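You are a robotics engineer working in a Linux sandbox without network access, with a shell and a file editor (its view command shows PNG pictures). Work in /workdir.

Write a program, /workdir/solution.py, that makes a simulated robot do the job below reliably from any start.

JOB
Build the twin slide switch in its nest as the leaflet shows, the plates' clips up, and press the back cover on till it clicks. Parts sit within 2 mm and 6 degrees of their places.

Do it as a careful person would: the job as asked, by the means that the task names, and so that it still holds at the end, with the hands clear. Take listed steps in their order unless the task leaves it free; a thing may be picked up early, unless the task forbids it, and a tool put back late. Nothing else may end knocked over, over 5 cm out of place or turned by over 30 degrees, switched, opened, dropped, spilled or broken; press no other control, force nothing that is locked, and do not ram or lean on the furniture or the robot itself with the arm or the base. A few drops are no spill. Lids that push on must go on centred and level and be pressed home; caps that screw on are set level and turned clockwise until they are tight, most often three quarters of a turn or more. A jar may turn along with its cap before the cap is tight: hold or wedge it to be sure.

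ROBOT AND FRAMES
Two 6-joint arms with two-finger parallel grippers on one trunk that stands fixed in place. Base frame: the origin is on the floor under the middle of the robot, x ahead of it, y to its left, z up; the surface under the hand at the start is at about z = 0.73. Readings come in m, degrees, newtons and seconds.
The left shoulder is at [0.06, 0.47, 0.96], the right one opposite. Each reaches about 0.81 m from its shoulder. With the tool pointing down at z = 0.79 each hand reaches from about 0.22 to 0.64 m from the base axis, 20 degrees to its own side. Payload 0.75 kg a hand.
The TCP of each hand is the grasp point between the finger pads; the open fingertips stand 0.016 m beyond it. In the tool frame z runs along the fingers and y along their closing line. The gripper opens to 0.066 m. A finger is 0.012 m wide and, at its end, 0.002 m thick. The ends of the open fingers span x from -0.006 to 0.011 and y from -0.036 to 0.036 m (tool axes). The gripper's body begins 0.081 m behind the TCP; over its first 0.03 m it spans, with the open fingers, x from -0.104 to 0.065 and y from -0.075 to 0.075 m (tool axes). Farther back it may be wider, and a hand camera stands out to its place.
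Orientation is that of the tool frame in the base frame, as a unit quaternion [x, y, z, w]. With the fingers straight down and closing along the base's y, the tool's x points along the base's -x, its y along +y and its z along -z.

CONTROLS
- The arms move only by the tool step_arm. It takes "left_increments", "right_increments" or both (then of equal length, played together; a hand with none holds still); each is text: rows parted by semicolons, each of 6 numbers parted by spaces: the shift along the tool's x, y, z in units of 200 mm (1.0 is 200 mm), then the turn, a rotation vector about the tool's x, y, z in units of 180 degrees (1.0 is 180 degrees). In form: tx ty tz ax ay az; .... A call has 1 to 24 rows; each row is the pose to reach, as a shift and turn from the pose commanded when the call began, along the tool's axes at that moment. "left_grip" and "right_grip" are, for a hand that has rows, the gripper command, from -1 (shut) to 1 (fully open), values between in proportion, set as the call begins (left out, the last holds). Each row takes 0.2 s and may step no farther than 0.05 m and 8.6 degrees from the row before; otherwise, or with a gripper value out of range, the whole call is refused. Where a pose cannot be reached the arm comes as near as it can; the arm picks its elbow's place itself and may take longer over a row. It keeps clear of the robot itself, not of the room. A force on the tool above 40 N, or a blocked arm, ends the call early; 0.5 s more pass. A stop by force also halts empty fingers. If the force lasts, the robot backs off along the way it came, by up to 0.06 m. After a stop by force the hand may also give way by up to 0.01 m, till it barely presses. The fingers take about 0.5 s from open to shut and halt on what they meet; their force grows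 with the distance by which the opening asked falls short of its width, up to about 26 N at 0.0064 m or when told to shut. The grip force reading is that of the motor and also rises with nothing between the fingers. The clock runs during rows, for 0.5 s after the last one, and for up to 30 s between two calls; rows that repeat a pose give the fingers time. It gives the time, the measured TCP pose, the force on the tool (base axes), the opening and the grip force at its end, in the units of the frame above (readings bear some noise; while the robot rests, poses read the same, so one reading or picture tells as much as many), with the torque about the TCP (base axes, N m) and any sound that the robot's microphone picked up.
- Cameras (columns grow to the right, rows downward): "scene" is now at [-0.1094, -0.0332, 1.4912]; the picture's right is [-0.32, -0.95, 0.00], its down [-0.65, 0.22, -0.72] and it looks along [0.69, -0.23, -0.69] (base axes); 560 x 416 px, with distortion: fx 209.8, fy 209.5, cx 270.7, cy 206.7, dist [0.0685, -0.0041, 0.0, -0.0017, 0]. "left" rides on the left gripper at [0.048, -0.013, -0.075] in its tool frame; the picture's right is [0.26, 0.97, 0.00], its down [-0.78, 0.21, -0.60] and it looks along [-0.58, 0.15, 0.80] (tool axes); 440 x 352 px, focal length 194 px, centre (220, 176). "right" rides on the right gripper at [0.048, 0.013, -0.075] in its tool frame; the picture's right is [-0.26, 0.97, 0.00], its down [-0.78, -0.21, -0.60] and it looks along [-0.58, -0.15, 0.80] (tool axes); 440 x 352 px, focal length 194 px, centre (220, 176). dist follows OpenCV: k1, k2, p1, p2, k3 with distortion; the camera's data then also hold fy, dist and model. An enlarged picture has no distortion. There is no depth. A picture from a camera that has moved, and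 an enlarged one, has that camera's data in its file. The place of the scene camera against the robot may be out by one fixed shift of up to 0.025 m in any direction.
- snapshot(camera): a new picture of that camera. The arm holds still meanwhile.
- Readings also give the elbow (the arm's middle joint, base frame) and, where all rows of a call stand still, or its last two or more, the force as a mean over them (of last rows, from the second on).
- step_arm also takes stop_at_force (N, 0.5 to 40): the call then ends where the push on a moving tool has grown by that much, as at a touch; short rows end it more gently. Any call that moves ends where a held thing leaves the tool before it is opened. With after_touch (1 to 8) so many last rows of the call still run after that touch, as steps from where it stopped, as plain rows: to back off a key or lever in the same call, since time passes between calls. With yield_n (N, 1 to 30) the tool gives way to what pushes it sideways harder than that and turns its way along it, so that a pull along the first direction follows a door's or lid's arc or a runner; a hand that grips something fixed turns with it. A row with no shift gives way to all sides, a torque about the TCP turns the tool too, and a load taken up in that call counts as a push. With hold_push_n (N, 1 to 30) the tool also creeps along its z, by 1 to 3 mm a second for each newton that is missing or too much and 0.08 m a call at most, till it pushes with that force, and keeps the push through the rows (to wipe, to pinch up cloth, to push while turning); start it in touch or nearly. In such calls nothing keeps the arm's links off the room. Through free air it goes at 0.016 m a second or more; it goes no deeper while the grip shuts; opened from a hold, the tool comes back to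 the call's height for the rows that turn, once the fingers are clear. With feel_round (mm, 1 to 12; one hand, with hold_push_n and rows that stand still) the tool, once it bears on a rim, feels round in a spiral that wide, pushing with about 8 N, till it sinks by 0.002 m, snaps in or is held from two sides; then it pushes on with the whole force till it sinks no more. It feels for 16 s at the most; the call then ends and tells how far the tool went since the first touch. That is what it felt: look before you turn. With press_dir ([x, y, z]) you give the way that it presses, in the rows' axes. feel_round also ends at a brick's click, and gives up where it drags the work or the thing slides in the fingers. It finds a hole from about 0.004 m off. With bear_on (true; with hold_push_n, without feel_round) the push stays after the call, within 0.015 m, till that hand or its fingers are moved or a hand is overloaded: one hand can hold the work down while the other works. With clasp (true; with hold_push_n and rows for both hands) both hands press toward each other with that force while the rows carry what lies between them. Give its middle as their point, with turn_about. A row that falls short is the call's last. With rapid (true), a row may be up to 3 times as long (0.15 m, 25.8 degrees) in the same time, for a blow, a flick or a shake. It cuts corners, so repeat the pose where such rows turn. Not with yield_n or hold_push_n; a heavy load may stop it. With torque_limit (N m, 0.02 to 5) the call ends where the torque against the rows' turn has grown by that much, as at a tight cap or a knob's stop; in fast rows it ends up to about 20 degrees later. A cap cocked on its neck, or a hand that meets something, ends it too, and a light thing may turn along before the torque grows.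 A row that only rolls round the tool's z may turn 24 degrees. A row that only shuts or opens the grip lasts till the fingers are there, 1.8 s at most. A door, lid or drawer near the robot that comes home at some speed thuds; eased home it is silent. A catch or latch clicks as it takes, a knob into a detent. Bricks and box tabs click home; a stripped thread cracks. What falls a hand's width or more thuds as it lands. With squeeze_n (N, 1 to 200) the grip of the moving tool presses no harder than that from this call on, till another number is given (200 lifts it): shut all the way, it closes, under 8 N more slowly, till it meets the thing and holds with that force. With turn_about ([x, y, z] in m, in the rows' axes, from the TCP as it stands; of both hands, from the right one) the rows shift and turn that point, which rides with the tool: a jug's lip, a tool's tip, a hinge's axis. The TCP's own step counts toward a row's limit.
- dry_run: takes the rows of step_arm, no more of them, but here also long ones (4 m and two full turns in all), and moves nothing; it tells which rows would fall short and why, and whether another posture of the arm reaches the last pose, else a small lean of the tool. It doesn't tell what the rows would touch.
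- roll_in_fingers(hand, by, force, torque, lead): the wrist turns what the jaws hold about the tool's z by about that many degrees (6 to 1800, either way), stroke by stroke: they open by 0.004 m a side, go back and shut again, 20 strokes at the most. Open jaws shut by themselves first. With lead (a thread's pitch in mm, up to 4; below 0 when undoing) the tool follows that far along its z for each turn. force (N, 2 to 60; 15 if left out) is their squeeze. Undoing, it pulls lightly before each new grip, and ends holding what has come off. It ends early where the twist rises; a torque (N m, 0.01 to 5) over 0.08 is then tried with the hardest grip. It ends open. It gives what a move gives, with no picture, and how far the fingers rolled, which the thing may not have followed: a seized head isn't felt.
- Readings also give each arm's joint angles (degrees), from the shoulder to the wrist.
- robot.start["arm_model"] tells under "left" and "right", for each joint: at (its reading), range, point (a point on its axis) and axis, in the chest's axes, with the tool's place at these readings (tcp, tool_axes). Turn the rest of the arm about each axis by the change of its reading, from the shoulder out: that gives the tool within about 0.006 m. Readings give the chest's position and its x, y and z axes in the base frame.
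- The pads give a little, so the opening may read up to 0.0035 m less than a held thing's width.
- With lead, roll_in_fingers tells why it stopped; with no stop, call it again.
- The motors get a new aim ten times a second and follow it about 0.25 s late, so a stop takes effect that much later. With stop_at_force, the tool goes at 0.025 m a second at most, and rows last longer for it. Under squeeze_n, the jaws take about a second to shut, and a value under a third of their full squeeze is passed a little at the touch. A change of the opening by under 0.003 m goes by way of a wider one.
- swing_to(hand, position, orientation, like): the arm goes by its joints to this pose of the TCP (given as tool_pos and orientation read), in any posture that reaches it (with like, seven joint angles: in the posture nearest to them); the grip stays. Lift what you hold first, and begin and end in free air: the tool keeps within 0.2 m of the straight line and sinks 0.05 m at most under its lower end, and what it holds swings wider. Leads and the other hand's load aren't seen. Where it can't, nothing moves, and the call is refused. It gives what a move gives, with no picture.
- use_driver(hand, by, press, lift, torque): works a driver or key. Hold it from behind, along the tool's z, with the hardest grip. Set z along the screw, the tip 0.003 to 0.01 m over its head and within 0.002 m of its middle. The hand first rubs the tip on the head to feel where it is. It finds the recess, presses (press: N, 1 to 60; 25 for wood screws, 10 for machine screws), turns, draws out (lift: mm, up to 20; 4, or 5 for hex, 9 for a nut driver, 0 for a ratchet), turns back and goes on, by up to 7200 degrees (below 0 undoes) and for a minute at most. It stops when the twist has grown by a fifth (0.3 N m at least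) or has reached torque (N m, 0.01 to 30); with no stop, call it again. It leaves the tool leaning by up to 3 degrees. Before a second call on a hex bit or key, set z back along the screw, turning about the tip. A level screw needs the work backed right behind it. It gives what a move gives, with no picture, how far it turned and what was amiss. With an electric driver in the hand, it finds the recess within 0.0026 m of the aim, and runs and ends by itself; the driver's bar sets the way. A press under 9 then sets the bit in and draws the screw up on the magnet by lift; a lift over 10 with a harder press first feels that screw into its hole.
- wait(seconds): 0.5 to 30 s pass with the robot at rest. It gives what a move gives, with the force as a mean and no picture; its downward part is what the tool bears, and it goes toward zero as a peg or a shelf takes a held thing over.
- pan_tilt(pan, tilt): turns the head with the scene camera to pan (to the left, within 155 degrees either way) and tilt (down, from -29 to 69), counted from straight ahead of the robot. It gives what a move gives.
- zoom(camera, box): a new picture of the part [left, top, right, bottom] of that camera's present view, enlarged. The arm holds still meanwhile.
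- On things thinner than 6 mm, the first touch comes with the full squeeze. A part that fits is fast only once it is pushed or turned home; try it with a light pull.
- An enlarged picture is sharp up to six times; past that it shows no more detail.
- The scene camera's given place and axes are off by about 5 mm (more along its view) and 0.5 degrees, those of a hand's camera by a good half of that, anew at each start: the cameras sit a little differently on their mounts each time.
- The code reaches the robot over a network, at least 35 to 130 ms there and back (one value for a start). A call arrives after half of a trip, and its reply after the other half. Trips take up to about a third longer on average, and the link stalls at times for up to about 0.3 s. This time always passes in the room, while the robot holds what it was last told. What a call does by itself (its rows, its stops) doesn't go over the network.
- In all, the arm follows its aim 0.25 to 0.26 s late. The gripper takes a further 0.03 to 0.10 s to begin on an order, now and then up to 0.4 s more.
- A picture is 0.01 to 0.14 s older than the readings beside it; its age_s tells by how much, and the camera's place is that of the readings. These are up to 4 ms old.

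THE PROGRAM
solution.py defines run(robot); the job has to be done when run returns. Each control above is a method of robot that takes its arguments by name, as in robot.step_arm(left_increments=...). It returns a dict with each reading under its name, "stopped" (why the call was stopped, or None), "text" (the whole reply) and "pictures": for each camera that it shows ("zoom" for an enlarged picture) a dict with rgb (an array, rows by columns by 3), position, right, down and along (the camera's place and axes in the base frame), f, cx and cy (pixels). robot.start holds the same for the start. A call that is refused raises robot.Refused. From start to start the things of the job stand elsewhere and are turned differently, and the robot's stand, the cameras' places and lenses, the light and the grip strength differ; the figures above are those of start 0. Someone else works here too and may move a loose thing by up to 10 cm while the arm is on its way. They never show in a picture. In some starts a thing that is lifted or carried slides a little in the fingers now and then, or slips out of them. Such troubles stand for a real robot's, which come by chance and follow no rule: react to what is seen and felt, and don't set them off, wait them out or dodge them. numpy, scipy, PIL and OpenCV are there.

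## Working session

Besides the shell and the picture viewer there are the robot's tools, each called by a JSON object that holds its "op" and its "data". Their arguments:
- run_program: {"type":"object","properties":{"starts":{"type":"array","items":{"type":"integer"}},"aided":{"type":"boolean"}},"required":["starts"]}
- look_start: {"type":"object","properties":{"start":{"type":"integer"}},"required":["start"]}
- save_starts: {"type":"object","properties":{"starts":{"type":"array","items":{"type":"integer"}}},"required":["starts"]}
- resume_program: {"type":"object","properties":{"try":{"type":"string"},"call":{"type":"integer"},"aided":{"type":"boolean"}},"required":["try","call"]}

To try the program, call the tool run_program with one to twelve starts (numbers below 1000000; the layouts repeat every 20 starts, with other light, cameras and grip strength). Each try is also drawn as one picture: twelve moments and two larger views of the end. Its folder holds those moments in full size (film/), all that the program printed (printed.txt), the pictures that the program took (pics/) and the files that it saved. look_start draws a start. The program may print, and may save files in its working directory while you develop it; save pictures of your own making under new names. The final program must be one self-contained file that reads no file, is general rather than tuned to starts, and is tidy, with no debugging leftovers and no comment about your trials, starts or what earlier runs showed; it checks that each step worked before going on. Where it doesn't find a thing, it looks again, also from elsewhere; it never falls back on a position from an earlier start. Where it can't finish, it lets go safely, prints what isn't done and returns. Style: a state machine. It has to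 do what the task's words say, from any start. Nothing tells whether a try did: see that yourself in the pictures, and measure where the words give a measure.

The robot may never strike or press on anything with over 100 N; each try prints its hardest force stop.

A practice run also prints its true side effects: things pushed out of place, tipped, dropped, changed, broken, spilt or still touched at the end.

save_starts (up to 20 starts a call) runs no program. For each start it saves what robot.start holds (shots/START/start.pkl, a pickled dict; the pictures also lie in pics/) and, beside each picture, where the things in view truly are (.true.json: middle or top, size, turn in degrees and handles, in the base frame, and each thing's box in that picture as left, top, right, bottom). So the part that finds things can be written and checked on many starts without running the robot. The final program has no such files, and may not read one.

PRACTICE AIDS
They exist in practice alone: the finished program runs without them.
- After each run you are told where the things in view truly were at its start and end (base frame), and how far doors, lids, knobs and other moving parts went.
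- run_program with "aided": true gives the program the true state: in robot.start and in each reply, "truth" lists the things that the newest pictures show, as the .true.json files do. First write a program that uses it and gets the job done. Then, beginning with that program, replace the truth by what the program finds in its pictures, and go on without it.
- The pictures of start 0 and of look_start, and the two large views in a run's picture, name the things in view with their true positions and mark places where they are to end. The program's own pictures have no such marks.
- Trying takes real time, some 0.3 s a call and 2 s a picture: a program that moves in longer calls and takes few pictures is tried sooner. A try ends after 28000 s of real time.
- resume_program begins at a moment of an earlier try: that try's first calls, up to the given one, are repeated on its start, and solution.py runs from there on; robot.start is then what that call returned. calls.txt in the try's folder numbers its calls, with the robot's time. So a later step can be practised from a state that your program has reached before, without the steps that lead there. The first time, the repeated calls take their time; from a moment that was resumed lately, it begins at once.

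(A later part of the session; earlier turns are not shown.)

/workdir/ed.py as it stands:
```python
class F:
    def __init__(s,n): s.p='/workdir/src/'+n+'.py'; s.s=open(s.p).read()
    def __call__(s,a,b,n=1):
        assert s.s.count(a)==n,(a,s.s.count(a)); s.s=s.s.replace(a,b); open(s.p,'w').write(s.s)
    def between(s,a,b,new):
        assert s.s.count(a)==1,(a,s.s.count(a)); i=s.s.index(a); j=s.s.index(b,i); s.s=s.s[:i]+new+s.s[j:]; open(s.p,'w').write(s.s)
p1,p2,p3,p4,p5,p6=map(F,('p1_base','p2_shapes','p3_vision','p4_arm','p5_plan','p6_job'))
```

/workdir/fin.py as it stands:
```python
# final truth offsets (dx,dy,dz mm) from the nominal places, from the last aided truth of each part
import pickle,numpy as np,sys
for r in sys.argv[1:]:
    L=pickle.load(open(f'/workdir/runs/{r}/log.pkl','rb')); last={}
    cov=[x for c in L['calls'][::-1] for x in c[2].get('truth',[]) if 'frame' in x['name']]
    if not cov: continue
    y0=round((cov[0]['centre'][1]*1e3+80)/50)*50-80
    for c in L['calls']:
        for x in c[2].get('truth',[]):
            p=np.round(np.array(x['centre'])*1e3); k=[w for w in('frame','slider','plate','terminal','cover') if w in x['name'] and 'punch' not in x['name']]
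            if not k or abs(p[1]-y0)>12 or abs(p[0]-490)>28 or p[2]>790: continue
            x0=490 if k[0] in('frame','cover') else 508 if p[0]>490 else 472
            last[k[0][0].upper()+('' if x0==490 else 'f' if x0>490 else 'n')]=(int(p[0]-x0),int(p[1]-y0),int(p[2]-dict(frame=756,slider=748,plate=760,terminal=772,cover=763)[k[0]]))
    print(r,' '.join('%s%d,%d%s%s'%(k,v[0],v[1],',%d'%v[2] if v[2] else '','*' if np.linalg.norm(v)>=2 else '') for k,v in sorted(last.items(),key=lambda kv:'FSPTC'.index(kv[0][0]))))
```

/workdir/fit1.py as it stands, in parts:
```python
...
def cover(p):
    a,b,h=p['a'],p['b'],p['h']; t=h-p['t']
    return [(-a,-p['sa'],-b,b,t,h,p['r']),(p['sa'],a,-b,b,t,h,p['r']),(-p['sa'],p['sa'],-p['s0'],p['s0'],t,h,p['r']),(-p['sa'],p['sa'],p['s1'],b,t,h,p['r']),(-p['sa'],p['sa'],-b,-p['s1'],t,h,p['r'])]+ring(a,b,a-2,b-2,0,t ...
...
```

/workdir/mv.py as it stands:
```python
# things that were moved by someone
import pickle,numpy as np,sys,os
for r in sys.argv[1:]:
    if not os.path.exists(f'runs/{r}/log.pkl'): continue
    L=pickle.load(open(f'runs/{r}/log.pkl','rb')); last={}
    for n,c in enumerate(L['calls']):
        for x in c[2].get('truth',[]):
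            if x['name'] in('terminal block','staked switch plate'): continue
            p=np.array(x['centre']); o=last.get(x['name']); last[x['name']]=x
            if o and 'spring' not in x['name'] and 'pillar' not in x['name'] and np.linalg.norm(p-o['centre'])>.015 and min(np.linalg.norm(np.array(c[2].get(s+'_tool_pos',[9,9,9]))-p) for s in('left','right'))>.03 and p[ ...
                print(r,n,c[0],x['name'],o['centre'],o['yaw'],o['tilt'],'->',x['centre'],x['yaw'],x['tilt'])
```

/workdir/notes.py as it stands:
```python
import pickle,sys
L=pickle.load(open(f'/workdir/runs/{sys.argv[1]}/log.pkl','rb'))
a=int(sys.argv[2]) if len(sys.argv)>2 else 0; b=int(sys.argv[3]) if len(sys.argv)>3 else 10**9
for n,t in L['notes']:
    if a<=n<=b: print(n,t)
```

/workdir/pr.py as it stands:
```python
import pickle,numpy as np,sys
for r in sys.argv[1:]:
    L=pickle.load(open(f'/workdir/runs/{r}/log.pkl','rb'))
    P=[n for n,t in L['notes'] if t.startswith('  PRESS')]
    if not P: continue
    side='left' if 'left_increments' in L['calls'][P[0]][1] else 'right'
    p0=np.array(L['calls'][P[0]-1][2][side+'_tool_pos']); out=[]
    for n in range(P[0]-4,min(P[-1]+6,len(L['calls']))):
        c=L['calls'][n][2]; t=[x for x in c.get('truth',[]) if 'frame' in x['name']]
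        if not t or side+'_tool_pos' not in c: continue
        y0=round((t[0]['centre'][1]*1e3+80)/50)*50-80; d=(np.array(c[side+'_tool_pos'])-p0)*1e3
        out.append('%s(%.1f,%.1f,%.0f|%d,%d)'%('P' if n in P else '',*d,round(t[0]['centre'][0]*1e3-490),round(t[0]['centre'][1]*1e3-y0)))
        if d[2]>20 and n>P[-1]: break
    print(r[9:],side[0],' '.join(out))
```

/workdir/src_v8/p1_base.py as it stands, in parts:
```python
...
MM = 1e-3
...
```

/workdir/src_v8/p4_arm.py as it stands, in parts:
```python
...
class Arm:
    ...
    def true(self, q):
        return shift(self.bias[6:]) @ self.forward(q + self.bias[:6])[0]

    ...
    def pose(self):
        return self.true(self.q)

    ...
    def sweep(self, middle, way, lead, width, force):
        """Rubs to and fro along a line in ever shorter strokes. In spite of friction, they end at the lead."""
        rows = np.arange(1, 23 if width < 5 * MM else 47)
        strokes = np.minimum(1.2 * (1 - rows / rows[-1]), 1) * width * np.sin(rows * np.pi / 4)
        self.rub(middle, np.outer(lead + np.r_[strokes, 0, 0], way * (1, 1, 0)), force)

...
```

{"op": "run_program", "data": {"starts": [61219,60118,62000,63113,64204,65309,66411,67515,68616,69708,70802,71906], "aided": true}}

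```text
start 61219: the program ran to its end; ended at 802 s after 438 calls; force stops 0; side effects: none; picture: runs/036_start61219/film.png
truly, at the start (base frame, m): slide switch frame middle [0.413, 0.018, 0.74], turned -120.0 degrees; green slider middle [0.376, 0.172, 0.742], turned 109.0 degrees; red slider middle [0.501, 0.059, 0.742], turned -158.0 degrees; staked switch plate middle [0.487, -0.211, 0.738], turned -92.0 degrees; terminal block middle [0.401, -0.219, 0.739], turned 86.0 degrees; staked switch plate middle [0.52, -0.22, 0.746], turned -91.0 degrees; terminal block middle [0.582, -0.129, 0.739], turned -63.0 degrees; back cover middle [0.512, -0.376, 0.742], turned 87.0 degrees; nest insert middle [0.465, -0.495, 0.737], turned -94.0 degrees
truly, at the end (base frame, m): slide switch frame middle [0.491, -0.08, 0.756], turned 90.0 degrees; green slider middle [0.472, -0.08, 0.748], turned 90.0 degrees; red slider middle [0.508, -0.08, 0.748], turned -90.0 degrees; terminal block middle [0.508, -0.079, 0.772], turned 90.0 degrees; terminal block middle [0.473, -0.079, 0.772], turned -90.0 degrees; back cover middle [0.491, -0.08, 0.763], turned 90.0 degrees; nest insert middle [0.465, -0.495, 0.737], turned -94.0 degrees; die spring middle [0.46, -0.795, 0.752], turned -90.0 degrees
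The switch is built and its cover has clicked home.

start 60118: the program ran to its end; ended at 955 s after 535 calls; force stops 0; side effects: none; picture: runs/036_start60118/film.png
truly, at the start (base frame, m): slide switch frame middle [0.333, 0.112, 0.74], turned -149.0 degrees; green slider middle [0.51, 0.151, 0.738], turned -176.0 degrees; red slider middle [0.417, 0.084, 0.742], turned -136.0 degrees; staked switch plate middle [0.472, -0.055, 0.746], turned -85.0 degrees; terminal block middle [0.411, -0.001, 0.739], turned -121.0 degrees; staked switch plate middle [0.519, -0.055, 0.746], turned -90.0 degrees; terminal block middle [0.416, -0.131, 0.739], turned -93.0 degrees; back cover middle [0.562, -0.219, 0.742], turned -170.0 degrees; leaflet middle [0.693, 0.18, 0.863], turned -93.0 degrees
truly, at the end (base frame, m): slide switch frame middle [0.491, 0.069, 0.756], turned 90.0 degrees; green slider middle [0.473, 0.069, 0.748], turned -90.0 degrees; red slider middle [0.508, 0.069, 0.748], turned -90.0 degrees; staked switch plate middle [0.508, 0.068, 0.76], turned -90.0 degrees; terminal block middle [0.508, 0.069, 0.772], turned -90.0 degrees; staked switch plate middle [0.472, 0.07, 0.76], turned -90.0 degrees; terminal block middle [0.473, 0.07, 0.772], turned -90.0 degrees; back cover middle [0.491, 0.069, 0.763], turned -90.0 degrees; die spring middle [0.46, -0.645, 0.752], turned -90.0 degrees; die spring middle [0.46, -0.71, 0.752], turned -90.0 degrees; nest insert middle [0.465, -0.345, 0.737], turned -94.0 degrees
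the switch plate does not sit right yet
The switch is built and its cover has clicked home.

start 62000: the program ran to its end; ended at 839 s after 455 calls; force stops 0; side effects: none; picture: runs/036_start62000/film.png
truly, at the start (base frame, m): slide switch frame middle [0.368, 0.173, 0.74], turned 2.0 degrees; green slider middle [0.574, 0.241, 0.738], turned -120.0 degrees; red slider middle [0.54, 0.102, 0.742], turned 35.0 degrees; staked switch plate middle [0.484, -0.096, 0.742], turned -77.0 degrees; terminal block middle [0.473, 0.142, 0.739], turned -177.0 degrees; staked switch plate middle [0.519, -0.105, 0.746], turned -90.0 degrees; terminal block middle [0.592, -0.293, 0.739], turned 67.0 degrees; back cover middle [0.3, -0.075, 0.742], turned -18.0 degrees; nest insert middle [0.465, -0.395, 0.737], turned -94.0 degrees
truly, at the end (base frame, m): slide switch frame middle [0.491, 0.019, 0.756], turned -90.0 degrees; green slider middle [0.472, 0.02, 0.748], turned 90.0 degrees; red slider middle [0.509, 0.02, 0.748], turned -90.0 degrees; staked switch plate middle [0.472, 0.02, 0.76], turned -91.0 degrees; terminal block middle [0.509, 0.019, 0.772], turned 90.0 degrees; staked switch plate middle [0.509, 0.02, 0.76], turned -90.0 degrees; terminal block middle [0.473, 0.02, 0.772], turned 90.0 degrees; back cover middle [0.491, 0.019, 0.763], turned 90.0 degrees; die spring middle [0.46, -0.695, 0.752], turned -90.0 degrees; nest insert middle [0.465, -0.395, 0.737], turned -94.0 degrees; die spring middle [0.46, -0.76, 0.752], turned -90.0 degrees
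The switch is built and its cover has clicked home.

start 63113: the program ran to its end; ended at 892 s after 473 calls; force stops 0; side effects: none; picture: runs/036_start63113/film.png
truly, at the start (base frame, m): slide switch frame middle [0.505, 0.199, 0.74], turned 163.0 degrees; green slider middle [0.522, 0.133, 0.737], turned 176.0 degrees; red slider middle [0.621, 0.142, 0.742], turned 97.0 degrees; staked switch plate middle [0.485, -0.059, 0.738], turned -92.0 degrees; terminal block middle [0.304, 0.043, 0.739], turned -94.0 degrees; staked switch plate middle [0.519, -0.055, 0.746], turned -90.0 degrees; terminal block middle [0.385, 0.086, 0.739], turned 41.0 degrees; back cover middle [0.589, -0.169, 0.742], turned -39.0 degrees; nest insert middle [0.465, -0.345, 0.737], turned -94.0 degrees
truly, at the end (base frame, m): slide switch frame middle [0.49, 0.07, 0.756], turned 90.0 degrees; green slider middle [0.472, 0.07, 0.748], turned -90.0 degrees; terminal block middle [0.472, 0.069, 0.772], turned 90.0 degrees; terminal block middle [0.508, 0.07, 0.772], turned -90.0 degrees; back cover middle [0.49, 0.07, 0.763], turned 90.0 degrees; die spring middle [0.46, -0.645, 0.752], turned -90.0 degrees; die spring middle [0.46, -0.71, 0.752], turned -90.0 degrees; nest insert middle [0.465, -0.345, 0.737], turned -94.0 degrees
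The switch is built and its cover has clicked home.

start 64204: the program ran to its end; ended at 646 s after 370 calls; force stops 0; side effects: none; picture: runs/036_start64204/film.png
truly, at the start (base frame, m): slide switch frame middle [0.384, -0.095, 0.74], turned 30.0 degrees; green slider middle [0.415, 0.011, 0.742], turned -104.0 degrees; red slider middle [0.554, -0.111, 0.742], turned 22.0 degrees; staked switch plate middle [0.471, -0.205, 0.746], turned -90.0 degrees; terminal block middle [0.618, -0.194, 0.739], turned -88.0 degrees; staked switch plate middle [0.519, -0.205, 0.746], turned -90.0 degrees; terminal block middle [0.379, -0.21, 0.739], turned -109.0 degrees; back cover middle [0.484, -0.356, 0.742], turned -154.0 degrees; nest insert middle [0.465, -0.495, 0.737], turned -94.0 degrees; guide pillar middle [0.65, -0.44, 0.78], turned -90.0 degrees; guide pillar middle [0.65, -0.48, 0.78], turned -90.0 degrees; staking punch middle [0.65, -0.52, 0.758], turned -90.0 degrees
truly, at the end (base frame, m): slide switch frame middle [0.49, -0.08, 0.756], turned -90.0 degrees; green slider middle [0.472, -0.081, 0.748], turned -90.0 degrees; staked switch plate middle [0.472, -0.081, 0.76], turned -90.0 degrees; terminal block middle [0.472, -0.08, 0.772], turned -90.0 degrees; terminal block middle [0.508, -0.08, 0.772], turned -90.0 degrees; back cover middle [0.49, -0.08, 0.763], turned 90.0 degrees; nest insert middle [0.465, -0.495, 0.737], turned -94.0 degrees; die spring middle [0.46, -0.795, 0.752], turned -90.0 degrees
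The switch is built and its cover has clicked home.

start 65309: the program ran to its end; ended at 813 s after 425 calls; force stops 0; side effects: none; picture: runs/036_start65309/film.png
truly, at the start (base frame, m): slide switch frame middle [0.376, 0.111, 0.74], turned -35.0 degrees; green slider middle [0.605, 0.135, 0.742], turned 59.0 degrees; red slider middle [0.416, 0.286, 0.742], turned 38.0 degrees; staked switch plate middle [0.487, -0.056, 0.738], turned -87.0 degrees; terminal block middle [0.582, -0.1, 0.739], turned 24.0 degrees; staked switch plate middle [0.519, -0.055, 0.746], turned -90.0 degrees; terminal block middle [0.355, -0.004, 0.739], turned 138.0 degrees; back cover middle [0.379, -0.095, 0.742], turned -151.0 degrees; nest insert middle [0.465, -0.345, 0.737], turned -94.0 degrees; guide pillar middle [0.65, -0.29, 0.78], turned -90.0 degrees; leaflet middle [0.762, 0.076, 0.863], turned -85.0 degrees; guide pillar middle [0.65, -0.33, 0.78], turned -90.0 degrees
truly, at the end (base frame, m): slide switch frame middle [0.49, 0.07, 0.756], turned 90.0 degrees; red slider middle [0.508, 0.069, 0.748], turned 91.0 degrees; terminal block middle [0.472, 0.07, 0.772], turned 91.0 degrees; staked switch plate middle [0.508, 0.069, 0.76], turned -90.0 degrees; terminal block middle [0.508, 0.07, 0.772], turned 90.0 degrees; back cover middle [0.49, 0.07, 0.763], turned -90.0 degrees; die spring middle [0.46, -0.645, 0.752], turned -90.0 degrees; die spring middle [0.46, -0.71, 0.752], turned -90.0 degrees; nest insert middle [0.465, -0.345, 0.737], turned -94.0 degrees
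The switch is built and its cover has clicked home.

start 66411: the program ran to its end; ended at 717 s after 389 calls; force stops 0; side effects: none; picture: runs/036_start66411/film.png
truly, at the start (base frame, m): slide switch frame middle [0.605, 0.277, 0.74], turned 93.0 degrees; green slider middle [0.466, 0.36, 0.742], turned 162.0 degrees; red slider middle [0.423, 0.305, 0.742], turned -78.0 degrees; staked switch plate middle [0.483, 0.083, 0.743], turned -99.0 degrees; terminal block middle [0.542, -0.146, 0.739], turned -124.0 degrees; staked switch plate middle [0.519, 0.095, 0.746], turned -90.0 degrees; terminal block middle [0.576, 0.13, 0.739], turned -85.0 degrees; back cover middle [0.386, 0.135, 0.742], turned 35.0 degrees; nest insert middle [0.465, -0.195, 0.737], turned -94.0 degrees; guide pillar middle [0.65, -0.14, 0.78], turned -90.0 degrees; guide pillar middle [0.65, -0.18, 0.78], turned -90.0 degrees; staking punch middle [0.65, -0.22, 0.758], turned -90.0 degrees; staking punch middle [0.65, -0.26, 0.758], turned -90.0 degrees
truly, at the end (base frame, m): slide switch frame middle [0.49, 0.22, 0.756], turned -90.0 degrees; green slider middle [0.472, 0.221, 0.748], turned 90.0 degrees; red slider middle [0.509, 0.22, 0.748], turned -90.0 degrees; terminal block middle [0.473, 0.22, 0.772], turned 90.0 degrees; terminal block middle [0.508, 0.22, 0.772], turned 90.0 degrees; back cover middle [0.49, 0.22, 0.763], turned 90.0 degrees; die spring middle [0.46, -0.56, 0.752], turned -90.0 degrees; die spring middle [0.46, -0.495, 0.752], turned -90.0 degrees; punch plate middle [0.56, -0.535, 0.743], turned -87.0 degrees
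The switch is built and its cover has clicked home.

start 67515: the program ran to its end; ended at 705 s after 374 calls; force stops 0; side effects: none; picture: runs/036_start67515/film.png
truly, at the start (base frame, m): slide switch frame middle [0.283, 0.128, 0.74], turned 15.0 degrees; green slider middle [0.554, 0.331, 0.742], turned 149.0 degrees; red slider middle [0.545, 0.15, 0.742], turned -141.0 degrees; staked switch plate middle [0.484, -0.117, 0.738], turned -94.0 degrees; terminal block middle [0.326, -0.151, 0.739], turned -123.0 degrees; staked switch plate middle [0.519, -0.105, 0.746], turned -90.0 degrees; terminal block middle [0.509, -0.219, 0.739], turned 167.0 degrees; back cover middle [0.317, -0.033, 0.742], turned 109.0 degrees; nest insert middle [0.465, -0.395, 0.737], turned -94.0 degrees; guide pillar middle [0.65, -0.34, 0.78], turned -90.0 degrees; guide pillar middle [0.65, -0.38, 0.78], turned -90.0 degrees; staking punch middle [0.65, -0.42, 0.758], turned -90.0 degrees; staking punch middle [0.65, -0.46, 0.758], turned -90.0 degrees
truly, at the end (base frame, m): slide switch frame middle [0.49, 0.02, 0.756], turned -90.0 degrees; green slider middle [0.472, 0.019, 0.748], turned 90.0 degrees; red slider middle [0.508, 0.019, 0.748], turned 90.0 degrees; staked switch plate middle [0.472, 0.019, 0.76], turned -90.0 degrees; terminal block middle [0.508, 0.02, 0.772], turned 90.0 degrees; terminal block middle [0.472, 0.02, 0.772], turned -90.0 degrees; back cover middle [0.49, 0.02, 0.763], turned 90.0 degrees; die spring middle [0.46, -0.695, 0.752], turned -90.0 degrees; nest insert middle [0.465, -0.395, 0.737], turned -94.0 degrees; die spring middle [0.46, -0.76, 0.752], turned -90.0 degrees
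The switch is built and its cover has clicked home.

start 68616: the program ran to its end; ended at 862 s after 450 calls; force stops 0; side effects: none; picture: runs/036_start68616/film.png
truly, at the start (base frame, m): slide switch frame middle [0.448, 0.277, 0.74], turned 127.0 degrees; green slider middle [0.567, -0.134, 0.742], turned -137.0 degrees; red slider middle [0.361, -0.155, 0.742], turned 5.0 degrees; staked switch plate middle [0.471, -0.205, 0.746], turned -90.0 degrees; terminal block middle [0.574, 0.026, 0.739], turned 110.0 degrees; staked switch plate middle [0.506, -0.195, 0.738], turned -93.0 degrees; terminal block middle [0.573, -0.319, 0.739], turned 86.0 degrees; back cover middle [0.302, -0.41, 0.742], turned -122.0 degrees; nest insert middle [0.465, -0.495, 0.737], turned -94.0 degrees; leaflet middle [0.732, -0.139, 0.863], turned -95.0 degrees; guide pillar middle [0.65, -0.44, 0.78], turned -90.0 degrees; guide pillar middle [0.65, -0.48, 0.78], turned -90.0 degrees
truly, at the end (base frame, m): slide switch frame middle [0.491, -0.08, 0.756], turned 90.0 degrees; red slider middle [0.509, -0.079, 0.748], turned -90.0 degrees; staked switch plate middle [0.508, -0.079, 0.76], turned -90.0 degrees; terminal block middle [0.508, -0.079, 0.772], turned 90.0 degrees; staked switch plate middle [0.473, -0.08, 0.76], turned -90.0 degrees; terminal block middle [0.473, -0.08, 0.772], turned 90.0 degrees; back cover middle [0.491, -0.08, 0.763], turned 90.0 degrees; nest insert middle [0.465, -0.495, 0.737], turned -94.0 degrees; die spring middle [0.46, -0.795, 0.752], turned -90.0 degrees
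the fingers missed the switch plate
The switch is built and its cover has clicked home.

start 69708: the program ran to its end; ended at 621 s after 358 calls; force stops 0; side effects: none; picture: runs/036_start69708/film.png
truly, at the start (base frame, m): slide switch frame middle [0.323, -0.017, 0.74], turned 106.0 degrees; green slider middle [0.611, 0.421, 0.742], turned 148.0 degrees; red slider middle [0.476, 0.267, 0.742], turned -11.0 degrees; staked switch plate middle [0.471, -0.005, 0.746], turned -90.0 degrees; terminal block middle [0.395, 0.11, 0.739], turned -141.0 degrees; staked switch plate middle [0.515, -0.004, 0.746], turned -79.0 degrees; terminal block middle [0.57, 0.165, 0.739], turned 132.0 degrees; back cover middle [0.502, -0.136, 0.742], turned 128.0 degrees
truly, at the end (base frame, m): slide switch frame middle [0.49, 0.12, 0.756], turned 90.0 degrees; green slider middle [0.471, 0.12, 0.748], turned -90.0 degrees; red slider middle [0.508, 0.12, 0.748], turned 90.0 degrees; terminal block middle [0.507, 0.12, 0.772], turned -90.0 degrees; terminal block middle [0.472, 0.12, 0.772], turned 90.0 degrees; back cover middle [0.49, 0.12, 0.763], turned -90.0 degrees; die spring middle [0.46, -0.595, 0.752], turned -90.0 degrees; die spring middle [0.46, -0.66, 0.752], turned -90.0 degrees; punch plate middle [0.56, -0.635, 0.743], turned -87.0 degrees; nest insert middle [0.465, -0.295, 0.737], turned -94.0 degrees
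The switch is built and its cover has clicked home.

start 70802: the program ran to its end; ended at 819 s after 452 calls; force stops 0; side effects: none; picture: runs/036_start70802/film.png
truly, at the start (base frame, m): slide switch frame middle [0.31, -0.069, 0.74], turned 56.0 degrees; green slider middle [0.596, 0.107, 0.742], turned -168.0 degrees; red slider middle [0.436, 0.152, 0.742], turned -10.0 degrees; staked switch plate middle [0.483, -0.118, 0.742], turned -101.0 degrees; terminal block middle [0.414, 0.083, 0.739], turned 94.0 degrees; staked switch plate middle [0.518, -0.118, 0.746], turned -92.0 degrees; terminal block middle [0.594, -0.1, 0.739], turned -172.0 degrees; back cover middle [0.546, -0.371, 0.742], turned 16.0 degrees; nest insert middle [0.465, -0.395, 0.737], turned -94.0 degrees; guide pillar middle [0.65, -0.34, 0.78], turned -90.0 degrees
truly, at the end (base frame, m): slide switch frame middle [0.49, 0.019, 0.756], turned 90.0 degrees; green slider middle [0.472, 0.02, 0.748], turned 90.0 degrees; red slider middle [0.509, 0.019, 0.748], turned -90.0 degrees; terminal block middle [0.508, 0.019, 0.772], turned 90.0 degrees; terminal block middle [0.473, 0.02, 0.772], turned -90.0 degrees; back cover middle [0.49, 0.019, 0.763], turned 90.0 degrees; die spring middle [0.46, -0.695, 0.752], turned -90.0 degrees; nest insert middle [0.465, -0.395, 0.737], turned -94.0 degrees; die spring middle [0.46, -0.76, 0.752], turned -90.0 degrees
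the left arm was held up
The switch is built and its cover has clicked home.

start 71906: the program ran to its end; ended at 940 s after 504 calls; force stops 0; side effects: none; picture: runs/036_start71906/film.png
truly, at the start (base frame, m): slide switch frame middle [0.379, -0.151, 0.74], turned 7.0 degrees; green slider middle [0.486, 0.077, 0.745], turned -30.0 degrees; red slider middle [0.554, 0.188, 0.742], turned 102.0 degrees; staked switch plate middle [0.481, -0.049, 0.743], turned -83.0 degrees; terminal block middle [0.365, -0.244, 0.739], turned -30.0 degrees; staked switch plate middle [0.518, -0.046, 0.746], turned -92.0 degrees; terminal block middle [0.363, 0.069, 0.739], turned 139.0 degrees; back cover middle [0.502, -0.206, 0.742], turned -103.0 degrees; nest insert middle [0.465, -0.345, 0.737], turned -94.0 degrees; guide pillar middle [0.65, -0.29, 0.78], turned -90.0 degrees; guide pillar middle [0.65, -0.33, 0.78], turned -90.0 degrees; staking punch middle [0.65, -0.37, 0.758], turned -90.0 degrees
truly, at the end (base frame, m): slide switch frame middle [0.49, 0.07, 0.756], turned 90.0 degrees; green slider middle [0.471, 0.069, 0.748], turned -90.0 degrees; red slider middle [0.508, 0.069, 0.748], turned 90.0 degrees; terminal block middle [0.472, 0.07, 0.772], turned -90.0 degrees; terminal block middle [0.508, 0.07, 0.772], turned -90.0 degrees; back cover middle [0.49, 0.07, 0.763], turned -90.0 degrees; die spring middle [0.46, -0.645, 0.752], turned -90.0 degrees; die spring middle [0.46, -0.71, 0.752], turned -90.0 degrees; nest insert middle [0.465, -0.345, 0.737], turned -94.0 degrees
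The switch is built and its cover has clicked home.
```

```bash
cd /workdir; cp -r src src_v9; python3 fin.py $(ls runs | grep -E '^036_'); python3 pr.py $(ls runs | grep -E '^036_') | sed -E 's/ \([^P]*P/ P/' | cut -c1-200; python3 drift.py 036_start60118 | cut -c1-600; python3 notes.py 036_start70802 | grep -B8 -A8 STOPPED | cut -c1-200
```

```text
036_start60118 F1,-1 Sf0,-1 Sn1,-1 Pf0,-2* Pn0,0 Tf0,-1 Tn1,0 C1,-1
036_start61219 F1,0 Sf0,0 Sn0,0 Pf1,1 Pn1,0 Tf0,1 Tn1,1 C1,0
036_start62000 F1,-1 Sf1,0 Sn0,0 Pf1,0 Pn0,0 Tf1,-1 Tn1,0 C1,-1
036_start63113 F0,0 Sf0,0 Sn0,0 Pf0,0 Pn0,-1 Tf0,0 Tn0,-1 C0,0
036_start64204 F0,0 Sf0,0 Sn0,-1 Pf0,0 Pn0,-1 Tf0,0 Tn0,0 C0,0
036_start65309 F0,0 Sf0,-1 Sn0,-1 Pf0,-1 Pn0,-1 Tf0,0 Tn0,0 C0,0
036_start66411 F0,0 Sf1,0 Sn0,1 Pf0,0 Pn0,1 Tf0,0 Tn1,0 C0,0
036_start67515 F0,0 Sf0,-1 Sn0,-1 Pf0,0 Pn0,-1 Tf0,0 Tn0,0 C0,0
036_start68616 F1,0 Sf1,1 Sn1,0 Pf0,1 Pn1,0 Tf0,1 Tn1,0 C1,0
036_start69708 F0,0 Sf0,0 Sn-1,0 Pf-1,0 Pn-1,0 Tf-1,0 Tn0,0 C0,0
036_start70802 F0,-1 Sf1,-1 Sn0,0 Pf1,-2* Pn0,0 Tf0,-1 Tn1,0 C0,-1
036_start71906 F0,0 Sn-1,-1 Sf0,-1 Pf0,0 Pn0,0 Tf0,0 Tn0,0 C0,0
60118 l P(0.0,0.1,-0|0,0) P(0.1,0.1,-0|0,0) P(0.1,0.2,-0|0,0) P(-0.4,0.3,-0|1,-1) (-0.4,0.3,0|1,-1) (-0.7,0.0,45|1,-1)
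61219 r P(0.0,0.0,-0|1,0) P(0.0,0.0,-0|1,0) P(0.1,0.0,-0|1,0) P(0.0,0.0,-0|1,0) (0.0,-0.1,0|1,0) (-0.4,-0.2,45|1,0)
62000 l P(0.0,0.2,-0|1,0) P(0.0,0.2,-0|1,0) P(0.0,0.4,-0|1,0) P(-0.6,1.1,-0|1,-1) (-0.7,1.0,-0|1,-1) (-1.1,1.0,46|1,-1)
63113 l P(-0.1,0.1,0|0,0) P(0.0,-0.1,-0|0,0) P(-0.1,-0.1,-0|0,0) P(-0.4,0.2,-0|0,0) (-0.2,0.3,0|0,0) (-1.3,0.5,45|0,0)
64204 r P(0.0,-0.1,-0|0,0) P(-0.1,-0.2,-0|0,0) P(-0.1,-0.3,-0|0,0) P(-0.4,-0.7,-1|0,-1) (-0.4,-0.6,-0|0,-1) (-0.3,-1.0,45|0,0)
65309 l P(0.0,0.1,-0|0,-1) P(0.2,0.1,-0|0,-1) P(0.2,0.2,-0|0,-1) P(-0.4,0.5,0|0,0) (-0.5,0.4,0|0,0) (-0.4,0.3,46|0,0)
66411 l P(-0.1,0.1,-0|1,0) P(0.0,0.1,-0|1,0) P(0.1,0.1,-0|1,0) P(-0.9,0.6,0|0,0) (-1.3,0.6,0|0,0) (0.0,0.3,47|0,0)
67515 l P(-0.1,0.2,-0|1,-1) P(0.0,0.3,-0|1,-1) P(0.0,0.5,-0|1,0) P(0.0,0.0,-0|0,0) (-0.1,-0.2,-0|0,0) (1.4,-1.0,48|0,0)
68616 r P(0.0,-0.1,0|1,0) P(0.1,-0.1,-0|1,0) P(0.0,-0.1,-0|1,0) P(0.0,0.0,0|1,0) (-0.1,0.1,0|1,0) (0.8,0.5,45|1,0)
69708 l P(-0.1,0.1,0|1,-1) P(0.0,0.1,-0|1,-1) P(0.0,0.2,-0|1,-1) P(-0.7,0.7,-0|0,0) (-0.6,0.7,1|0,0) (0.6,0.0,47|0,0)
70802 l P(-0.7,0.6,-0|0,0) P(-0.6,0.5,-0|0,0) P(-0.7,0.5,-1|0,0) P(-0.6,0.4,-0|0,-1) (-0.4,0.4,0|0,-1) (-0.1,-0.1,44|0,-1)
71906 l P(0.1,0.0,-0|1,-1) P(0.4,0.3,-0|1,-1) P(0.4,0.4,-0|1,-1) P(0.0,0.3,-0|0,0) (0.0,0.1,-0|0,0) (-0.1,0.2,47|0,0)
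start60118 |gresl(1.4)| F=-1 Pf=-4 F=1 Pf=0 w-0.3 c-0.9 c0.7 F=0 Pf=-2 c1.2 c1.1 c-0.2 Pf=-1 |swipl(1.1)| Pf=2 w-0.3 Pf=1 c-0.8 c0.4 Pf=0 c0.6 Pf=-1 c0.3 F=1 Pf=0 |swipl(0.6)| F=0 Pf=-1 Pn=2 w-1.0 Pn=1 c-1.0 c0.2 Pn=0 |swipl(0.2)| Pf=-2 |terbl(-0.3)| Pn=-1 Pn=0 |terbl(0.6)| Pf=-1 F=1 Pn=1 Pf=0 Pf=-1 PRESS |bacco(0.4)| F=0 Pn=0 F=-1 Pf=-2
218   low look q 0.92 [-0.02 -0.06  0.11 -0.07 -0.07  0.15]
220   lower_to miss [-0.34  0.03  1.86  0.02 -0.02  0.11] q [-64.  61.  50.  11.  76.  50.] travel [ 0.25  2.87 -1.6  -0.68 -0.73  0.6 ]
222   gap 15.1 of 16.9
222 LIFT t=425
225     near 0.76 far 0.80 apart 0.00 [ 0.    0.    0.   -0.05  0.02  0.  ]
225   in hand q 0.76 moved [-0.37  0.1   0.93  0.    0.03  0.14] gap 15.1
225 CARRY t=429
226   HEARD thud
226   STOPPED stopped in row 7 (left hand): the held thing left the tool; the commanded pose is now the measured one
226 TROUBLE the left arm was held up
226 RECOVER t=432
230 CHOOSE t=437
230   part switch plate pick cost 1.8 left lean 11 (on part 15) width 17 open 29 q [-62.  59.  54.   8.  72.  31.]
230 APPROACH t=437
233   located q 0.00 [357.4  -3.2 732.4] yaw -90 tilt 0 options -0.07/0.00 0.00/0.00 -0.07/0.00 -0.07/0.00
236     candidate back cover [218.  14. 743.] q 0.10 seen 0.46
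236     candidate terminal block [412.  82. 739.] q 0.93 seen 0.78
```

```bash
cd /workdir && python3 - <<'E'
from ed import *
p6("arm.sweep(arm.true(q), cover.pose[:3, 0] + cover.pose[:3, 1], 0, 3.2 * MM, 3)","arm.sweep(arm.true(q), cover.pose[:3, :3] @ (0.8, 0.6, 0), 0, 6 * MM, 2.5)")
E
python3 notes.py 036_start68616 | grep -B22 -A14 "fingers missed" | grep -v -E "bias|learn|near " | cut -c1-180;  python3 notes.py 036_start70802 233 275 | grep -v -E "bias|learn|near |candidate" | cut -c1-180 | head -20; python3 mv.py $(ls runs | grep -E '^036_') 2>&1 | head -20
```

```text
210   fixture rack q 0.77 seen 0.81 far 0.77 [0.02 0.03 0.27] spread [2.23 1.4  1.14 0.4  0.43 0.51]
210   located q 0.76 [ 509.6 -202.2  738.3] yaw -94 tilt 0 options 0.63/0.70 -0.20/0.00 0.35/0.62 0.76/0.76 0.56/0.69 0.48/0.48 0.36/0.59
210   pick cost 32.6 right lean 45 (on part 45) width 37 open 49 q [  40.   40.  109. -108.   27.  146.]
210 APPROACH t=406
214   fixture rack q 0.71 seen 0.49 far 0.72 [ 0.33 -0.11 -0.34] spread [1.1  1.1  0.99 0.4  0.36 0.46]
214   located q 0.82 [ 509.9 -202.4  738.1] yaw -91 tilt 2 options 0.75/0.82 -0.12/0.08 0.31/0.58 0.74/0.74 0.33/0.40 0.23/0.43 -0.02/0.25
214   pick cost 29.6 right lean 42 (on part 40) width 37 open 49 q [  39.   40.  109. -107.   22.  -38.]
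214 APPROACH t=420
218   fixture rack q 0.77 seen 0.80 far 0.76 [0.01 0.02 0.21] spread [1.01 1.04 0.97 0.39 0.35 0.45]
218   located q 0.76 [ 509.5 -202.2  738.3] yaw -93 tilt 0 options 0.65/0.74 -0.20/0.00 0.12/0.39 0.76/0.76 0.50/0.66 0.50/0.50 0.32/0.58
218   pick cost 23.8 right lean 41 (on part 40) width 37 open 49 q [ 39.  39. 108. -98.  22. -45.]
218 GRIP t=434
221   low look q 0.80 [-0.36  0.79 -0.23  0.03  0.    2.04]
223   lower_to miss [-1.22 -0.06  3.57  0.19 -0.17 -0.08] q [  39.   39.  109. -102.   21.  -42.] travel [ 0.25  3.41 -1.6  -0.93  0.77  0.84]
225   gap 0.0 of 37.2
225 TROUBLE the fingers missed the switch plate
225 RECOVER t=446
229 CHOOSE t=452
229   part switch plate pick cost 23.3 right lean 36 (on part 35) width 37 open 49 q [ 37.  39. 106. -80.  17. -65.]
229 APPROACH t=452
232   fixture rack q 0.63 seen 0.80 far 0.67 [-0.01  0.03  0.35] spread [0.99 1.04 1.   0.39 0.34 0.45]
232   located q 0.46 [ 508.  -181.7  738.4] yaw 79 tilt 0 options 0.27/0.34 0.27/0.47 0.18/0.45 0.46/0.46 0.31/0.38 0.26/0.38 0.15/0.42 0.37/0.44
232   pick cost 6.7 right lean 0 (on part 0) width 37 open 49 q [  33.   51.   68.    2.   61. -134.]
232 APPROACH t=456
235   fixture rack q 0.70 seen 0.67 far 0.72 [-0.01 -0.33 -0.22] spread [1.19 1.19 1.   0.37 0.35 0.45]
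235   located q 0.87 [ 511.2 -169.6  737.2] yaw -100 tilt 14 options 0.47/0.54 0.53/0.73 0.35/0.62 0.65/0.65 0.42/0.49 0.20/0.39 0.16/0.43 0.80/0.87
233   located q 0.00 [357.4  -3.2 732.4] yaw -90 tilt 0 options -0.07/0.00 0.00/0.00 -0.07/0.00 -0.07/0.00
236   review ter[412  82 739] swi[236  27 732] | dropped ter[412  82 739]
236 CHOOSE t=447
236   part switch plate pick cost 7.9 left lean 25 (on part 25) width 37 open 49 q [-59.  53.  70. -22.  73. -44.]
236 APPROACH t=447
239   located q 0.00 [240.8  40.4 732.4] yaw 90 tilt 0 options -0.07/0.00 0.00/0.00 -0.07/0.00
242   review swi[265 -19 732] | dropped
242 CHOOSE t=459
242   part switch plate pick cost 7.1 left lean 10 (on part 10) width 37 open 49 q [-63.  56.  61. -11.  68. -54.]
242 APPROACH t=459
245   located q 0.72 [264.4 -18.8 732.2] yaw -97 tilt 0 options 0.64/0.76 0.72/0.72 0.61/0.68
245   pick cost 7.1 left lean 10 (on part 10) width 37 open 49 q [-63.  56.  62. -11.  67. -54.]
245 GRIP t=465
248   low look q 0.54 [ 0.22  0.24 -0.01  0.01  0.01  0.57]
250   lower_to miss [-0.85  0.47  1.55  0.09  0.13 -0.04] q [-63.  55.  62. -11.  67. -54.] travel [ 0.25  2.94 -1.4  -0.79 -0.69  0.74]
252   gap 35.6 of 37.2
252 LIFT t=474
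255   in hand q 0.58 moved [-1.52  0.35  1.58  0.07  0.02 -0.16] gap 35.6
255 CARRY t=478
256 SET_DOWN t=483
036_start63113 389 step_arm back cover [0.589, -0.169, 0.742] -39.0 0 -> [0.667, -0.161, 0.742] -35.0 0
036_start67515 105 step_arm green slider [0.554, 0.331, 0.742] 149.0 0 -> [0.624, 0.35, 0.743] 149.0 0
```

```bash
cd /workdir && cat build.sh && wc -l src/*
```

```text
#!/bin/bash
# ./build.sh final | dev [EXTRA] | test FILE | resume RUN CALL [EXTRA [STATE]]
cd /workdir
case $1 in
 final) cat src/p[1-9]*.py | grep -v '#DBG$' > solution.py;;
 dev) cat src/p[1-9]*.py $2 src/devhook.py src/devjob.py > solution.py;;
 test) cat src/p[1-9]*.py $2 src/devhook.py src/devjob.py > solution.py;;
 resume) python3 - $2 $3 $5 > /tmp/resume.py <<'P'
import pickle,sys,base64,json
from PIL import Image
L=pickle.load(open(f'runs/{sys.argv[1]}/log.pkl','rb'))
n,name,blob=[s for s in L['states'] if s[0]==int(sys.argv[2])][0]
V=L.get('views')
print('\nRESUME =',repr((sys.argv[3] if len(sys.argv)>3 else name,base64.b64encode(blob).decode(),V)))
print('resuming',name,file=sys.stderr)
P
  cat src/p[1-9]*.py $4 /tmp/resume.py src/devhook.py src/devjob.py > solution.py;;
esac
python3 -m py_compile solution.py && wc solution.py
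    64 src/devhook.py
    33 src/devjob.py
    84 src/p1_base.py
   142 src/p2_shapes.py
   320 src/p3_vision.py
   274 src/p4_arm.py
   399 src/p5_plan.py
   545 src/p6_job.py
  1861 total
```

```bash
cd /workdir && cat src/p1*
```

```text
"""Builds the twin slide switch in its nest: frame, sliders, plates, terminal blocks, cover.

The scene camera maps the bench. The hand cameras measure every part, its place in the fingers
and its seat by fitting edge models. A state machine (class Job) picks, seats and checks the parts.
"""
from collections import namedtuple
from contextlib import suppress
from itertools import product
from operator import attrgetter

import cv2
import numpy as np
from numpy.linalg import inv as inverse
from scipy.spatial.transform import Rotation

MM = 1e-3
DEG = np.pi / 180
BENCH = 0.73
X, Y, Z = np.eye(3)
UNITS = np.repeat([MM, DEG], 3)


# ---------------------------------------------------------------- poses (4 x 4 matrices)

def shift(x, y=None, z=None):
    T = np.eye(4)
    T[:3, 3] = x if y is None else (x, y, z)
    return T


def above(pose, height):
    return shift(height * Z) @ pose


def turn(vector, about=(0, 0, 0)):
    """The rotation by a rotation vector about a point."""
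    T = np.eye(4)
    T[:3, :3] = cv2.Rodrigues(np.asarray(vector, float))[0]
    T[:3, 3] = about - T[:3, :3] @ about
    return T


def apply(T, points):
    return np.asarray(points, float) @ T[:3, :3].T + T[:3, 3]


def rotvec(T):
    return Rotation.from_matrix(T[:3, :3]).as_rotvec()


def norm(v):
    return np.linalg.norm(v, axis=-1)


def angle(A, B):
    return np.arccos(np.clip((np.sum(A[:3, :3] * B[:3, :3]) - 1) / 2, -1, 1))


def difference(A, B):
    """The shift and the rotation vector that lead from B to A."""
    return np.r_[A[:3, 3] - B[:3, 3], rotvec(A @ inverse(B))]


def blend(A, B, share):
    """The pose that lies the given share of the way from A to B."""
    T = A @ turn(share * rotvec(inverse(A) @ B))
    T[:3, 3] += share * (B[:3, 3] - A[:3, 3])
    return T


def ramp(value, middle, width):
    return np.clip((value - middle) / width + 0.5, 0, 1)


HALF_TURN = turn(np.pi * Z)


def lies_flat(pose):
    return np.abs(pose[2, :3]).max() > 0.99


def facing_away(pose):
    """Of the two poses of a symmetric thing, the one whose y points away from the robot."""
    return max((pose, pose @ HALF_TURN), key=lambda T: T[0, 1])
```

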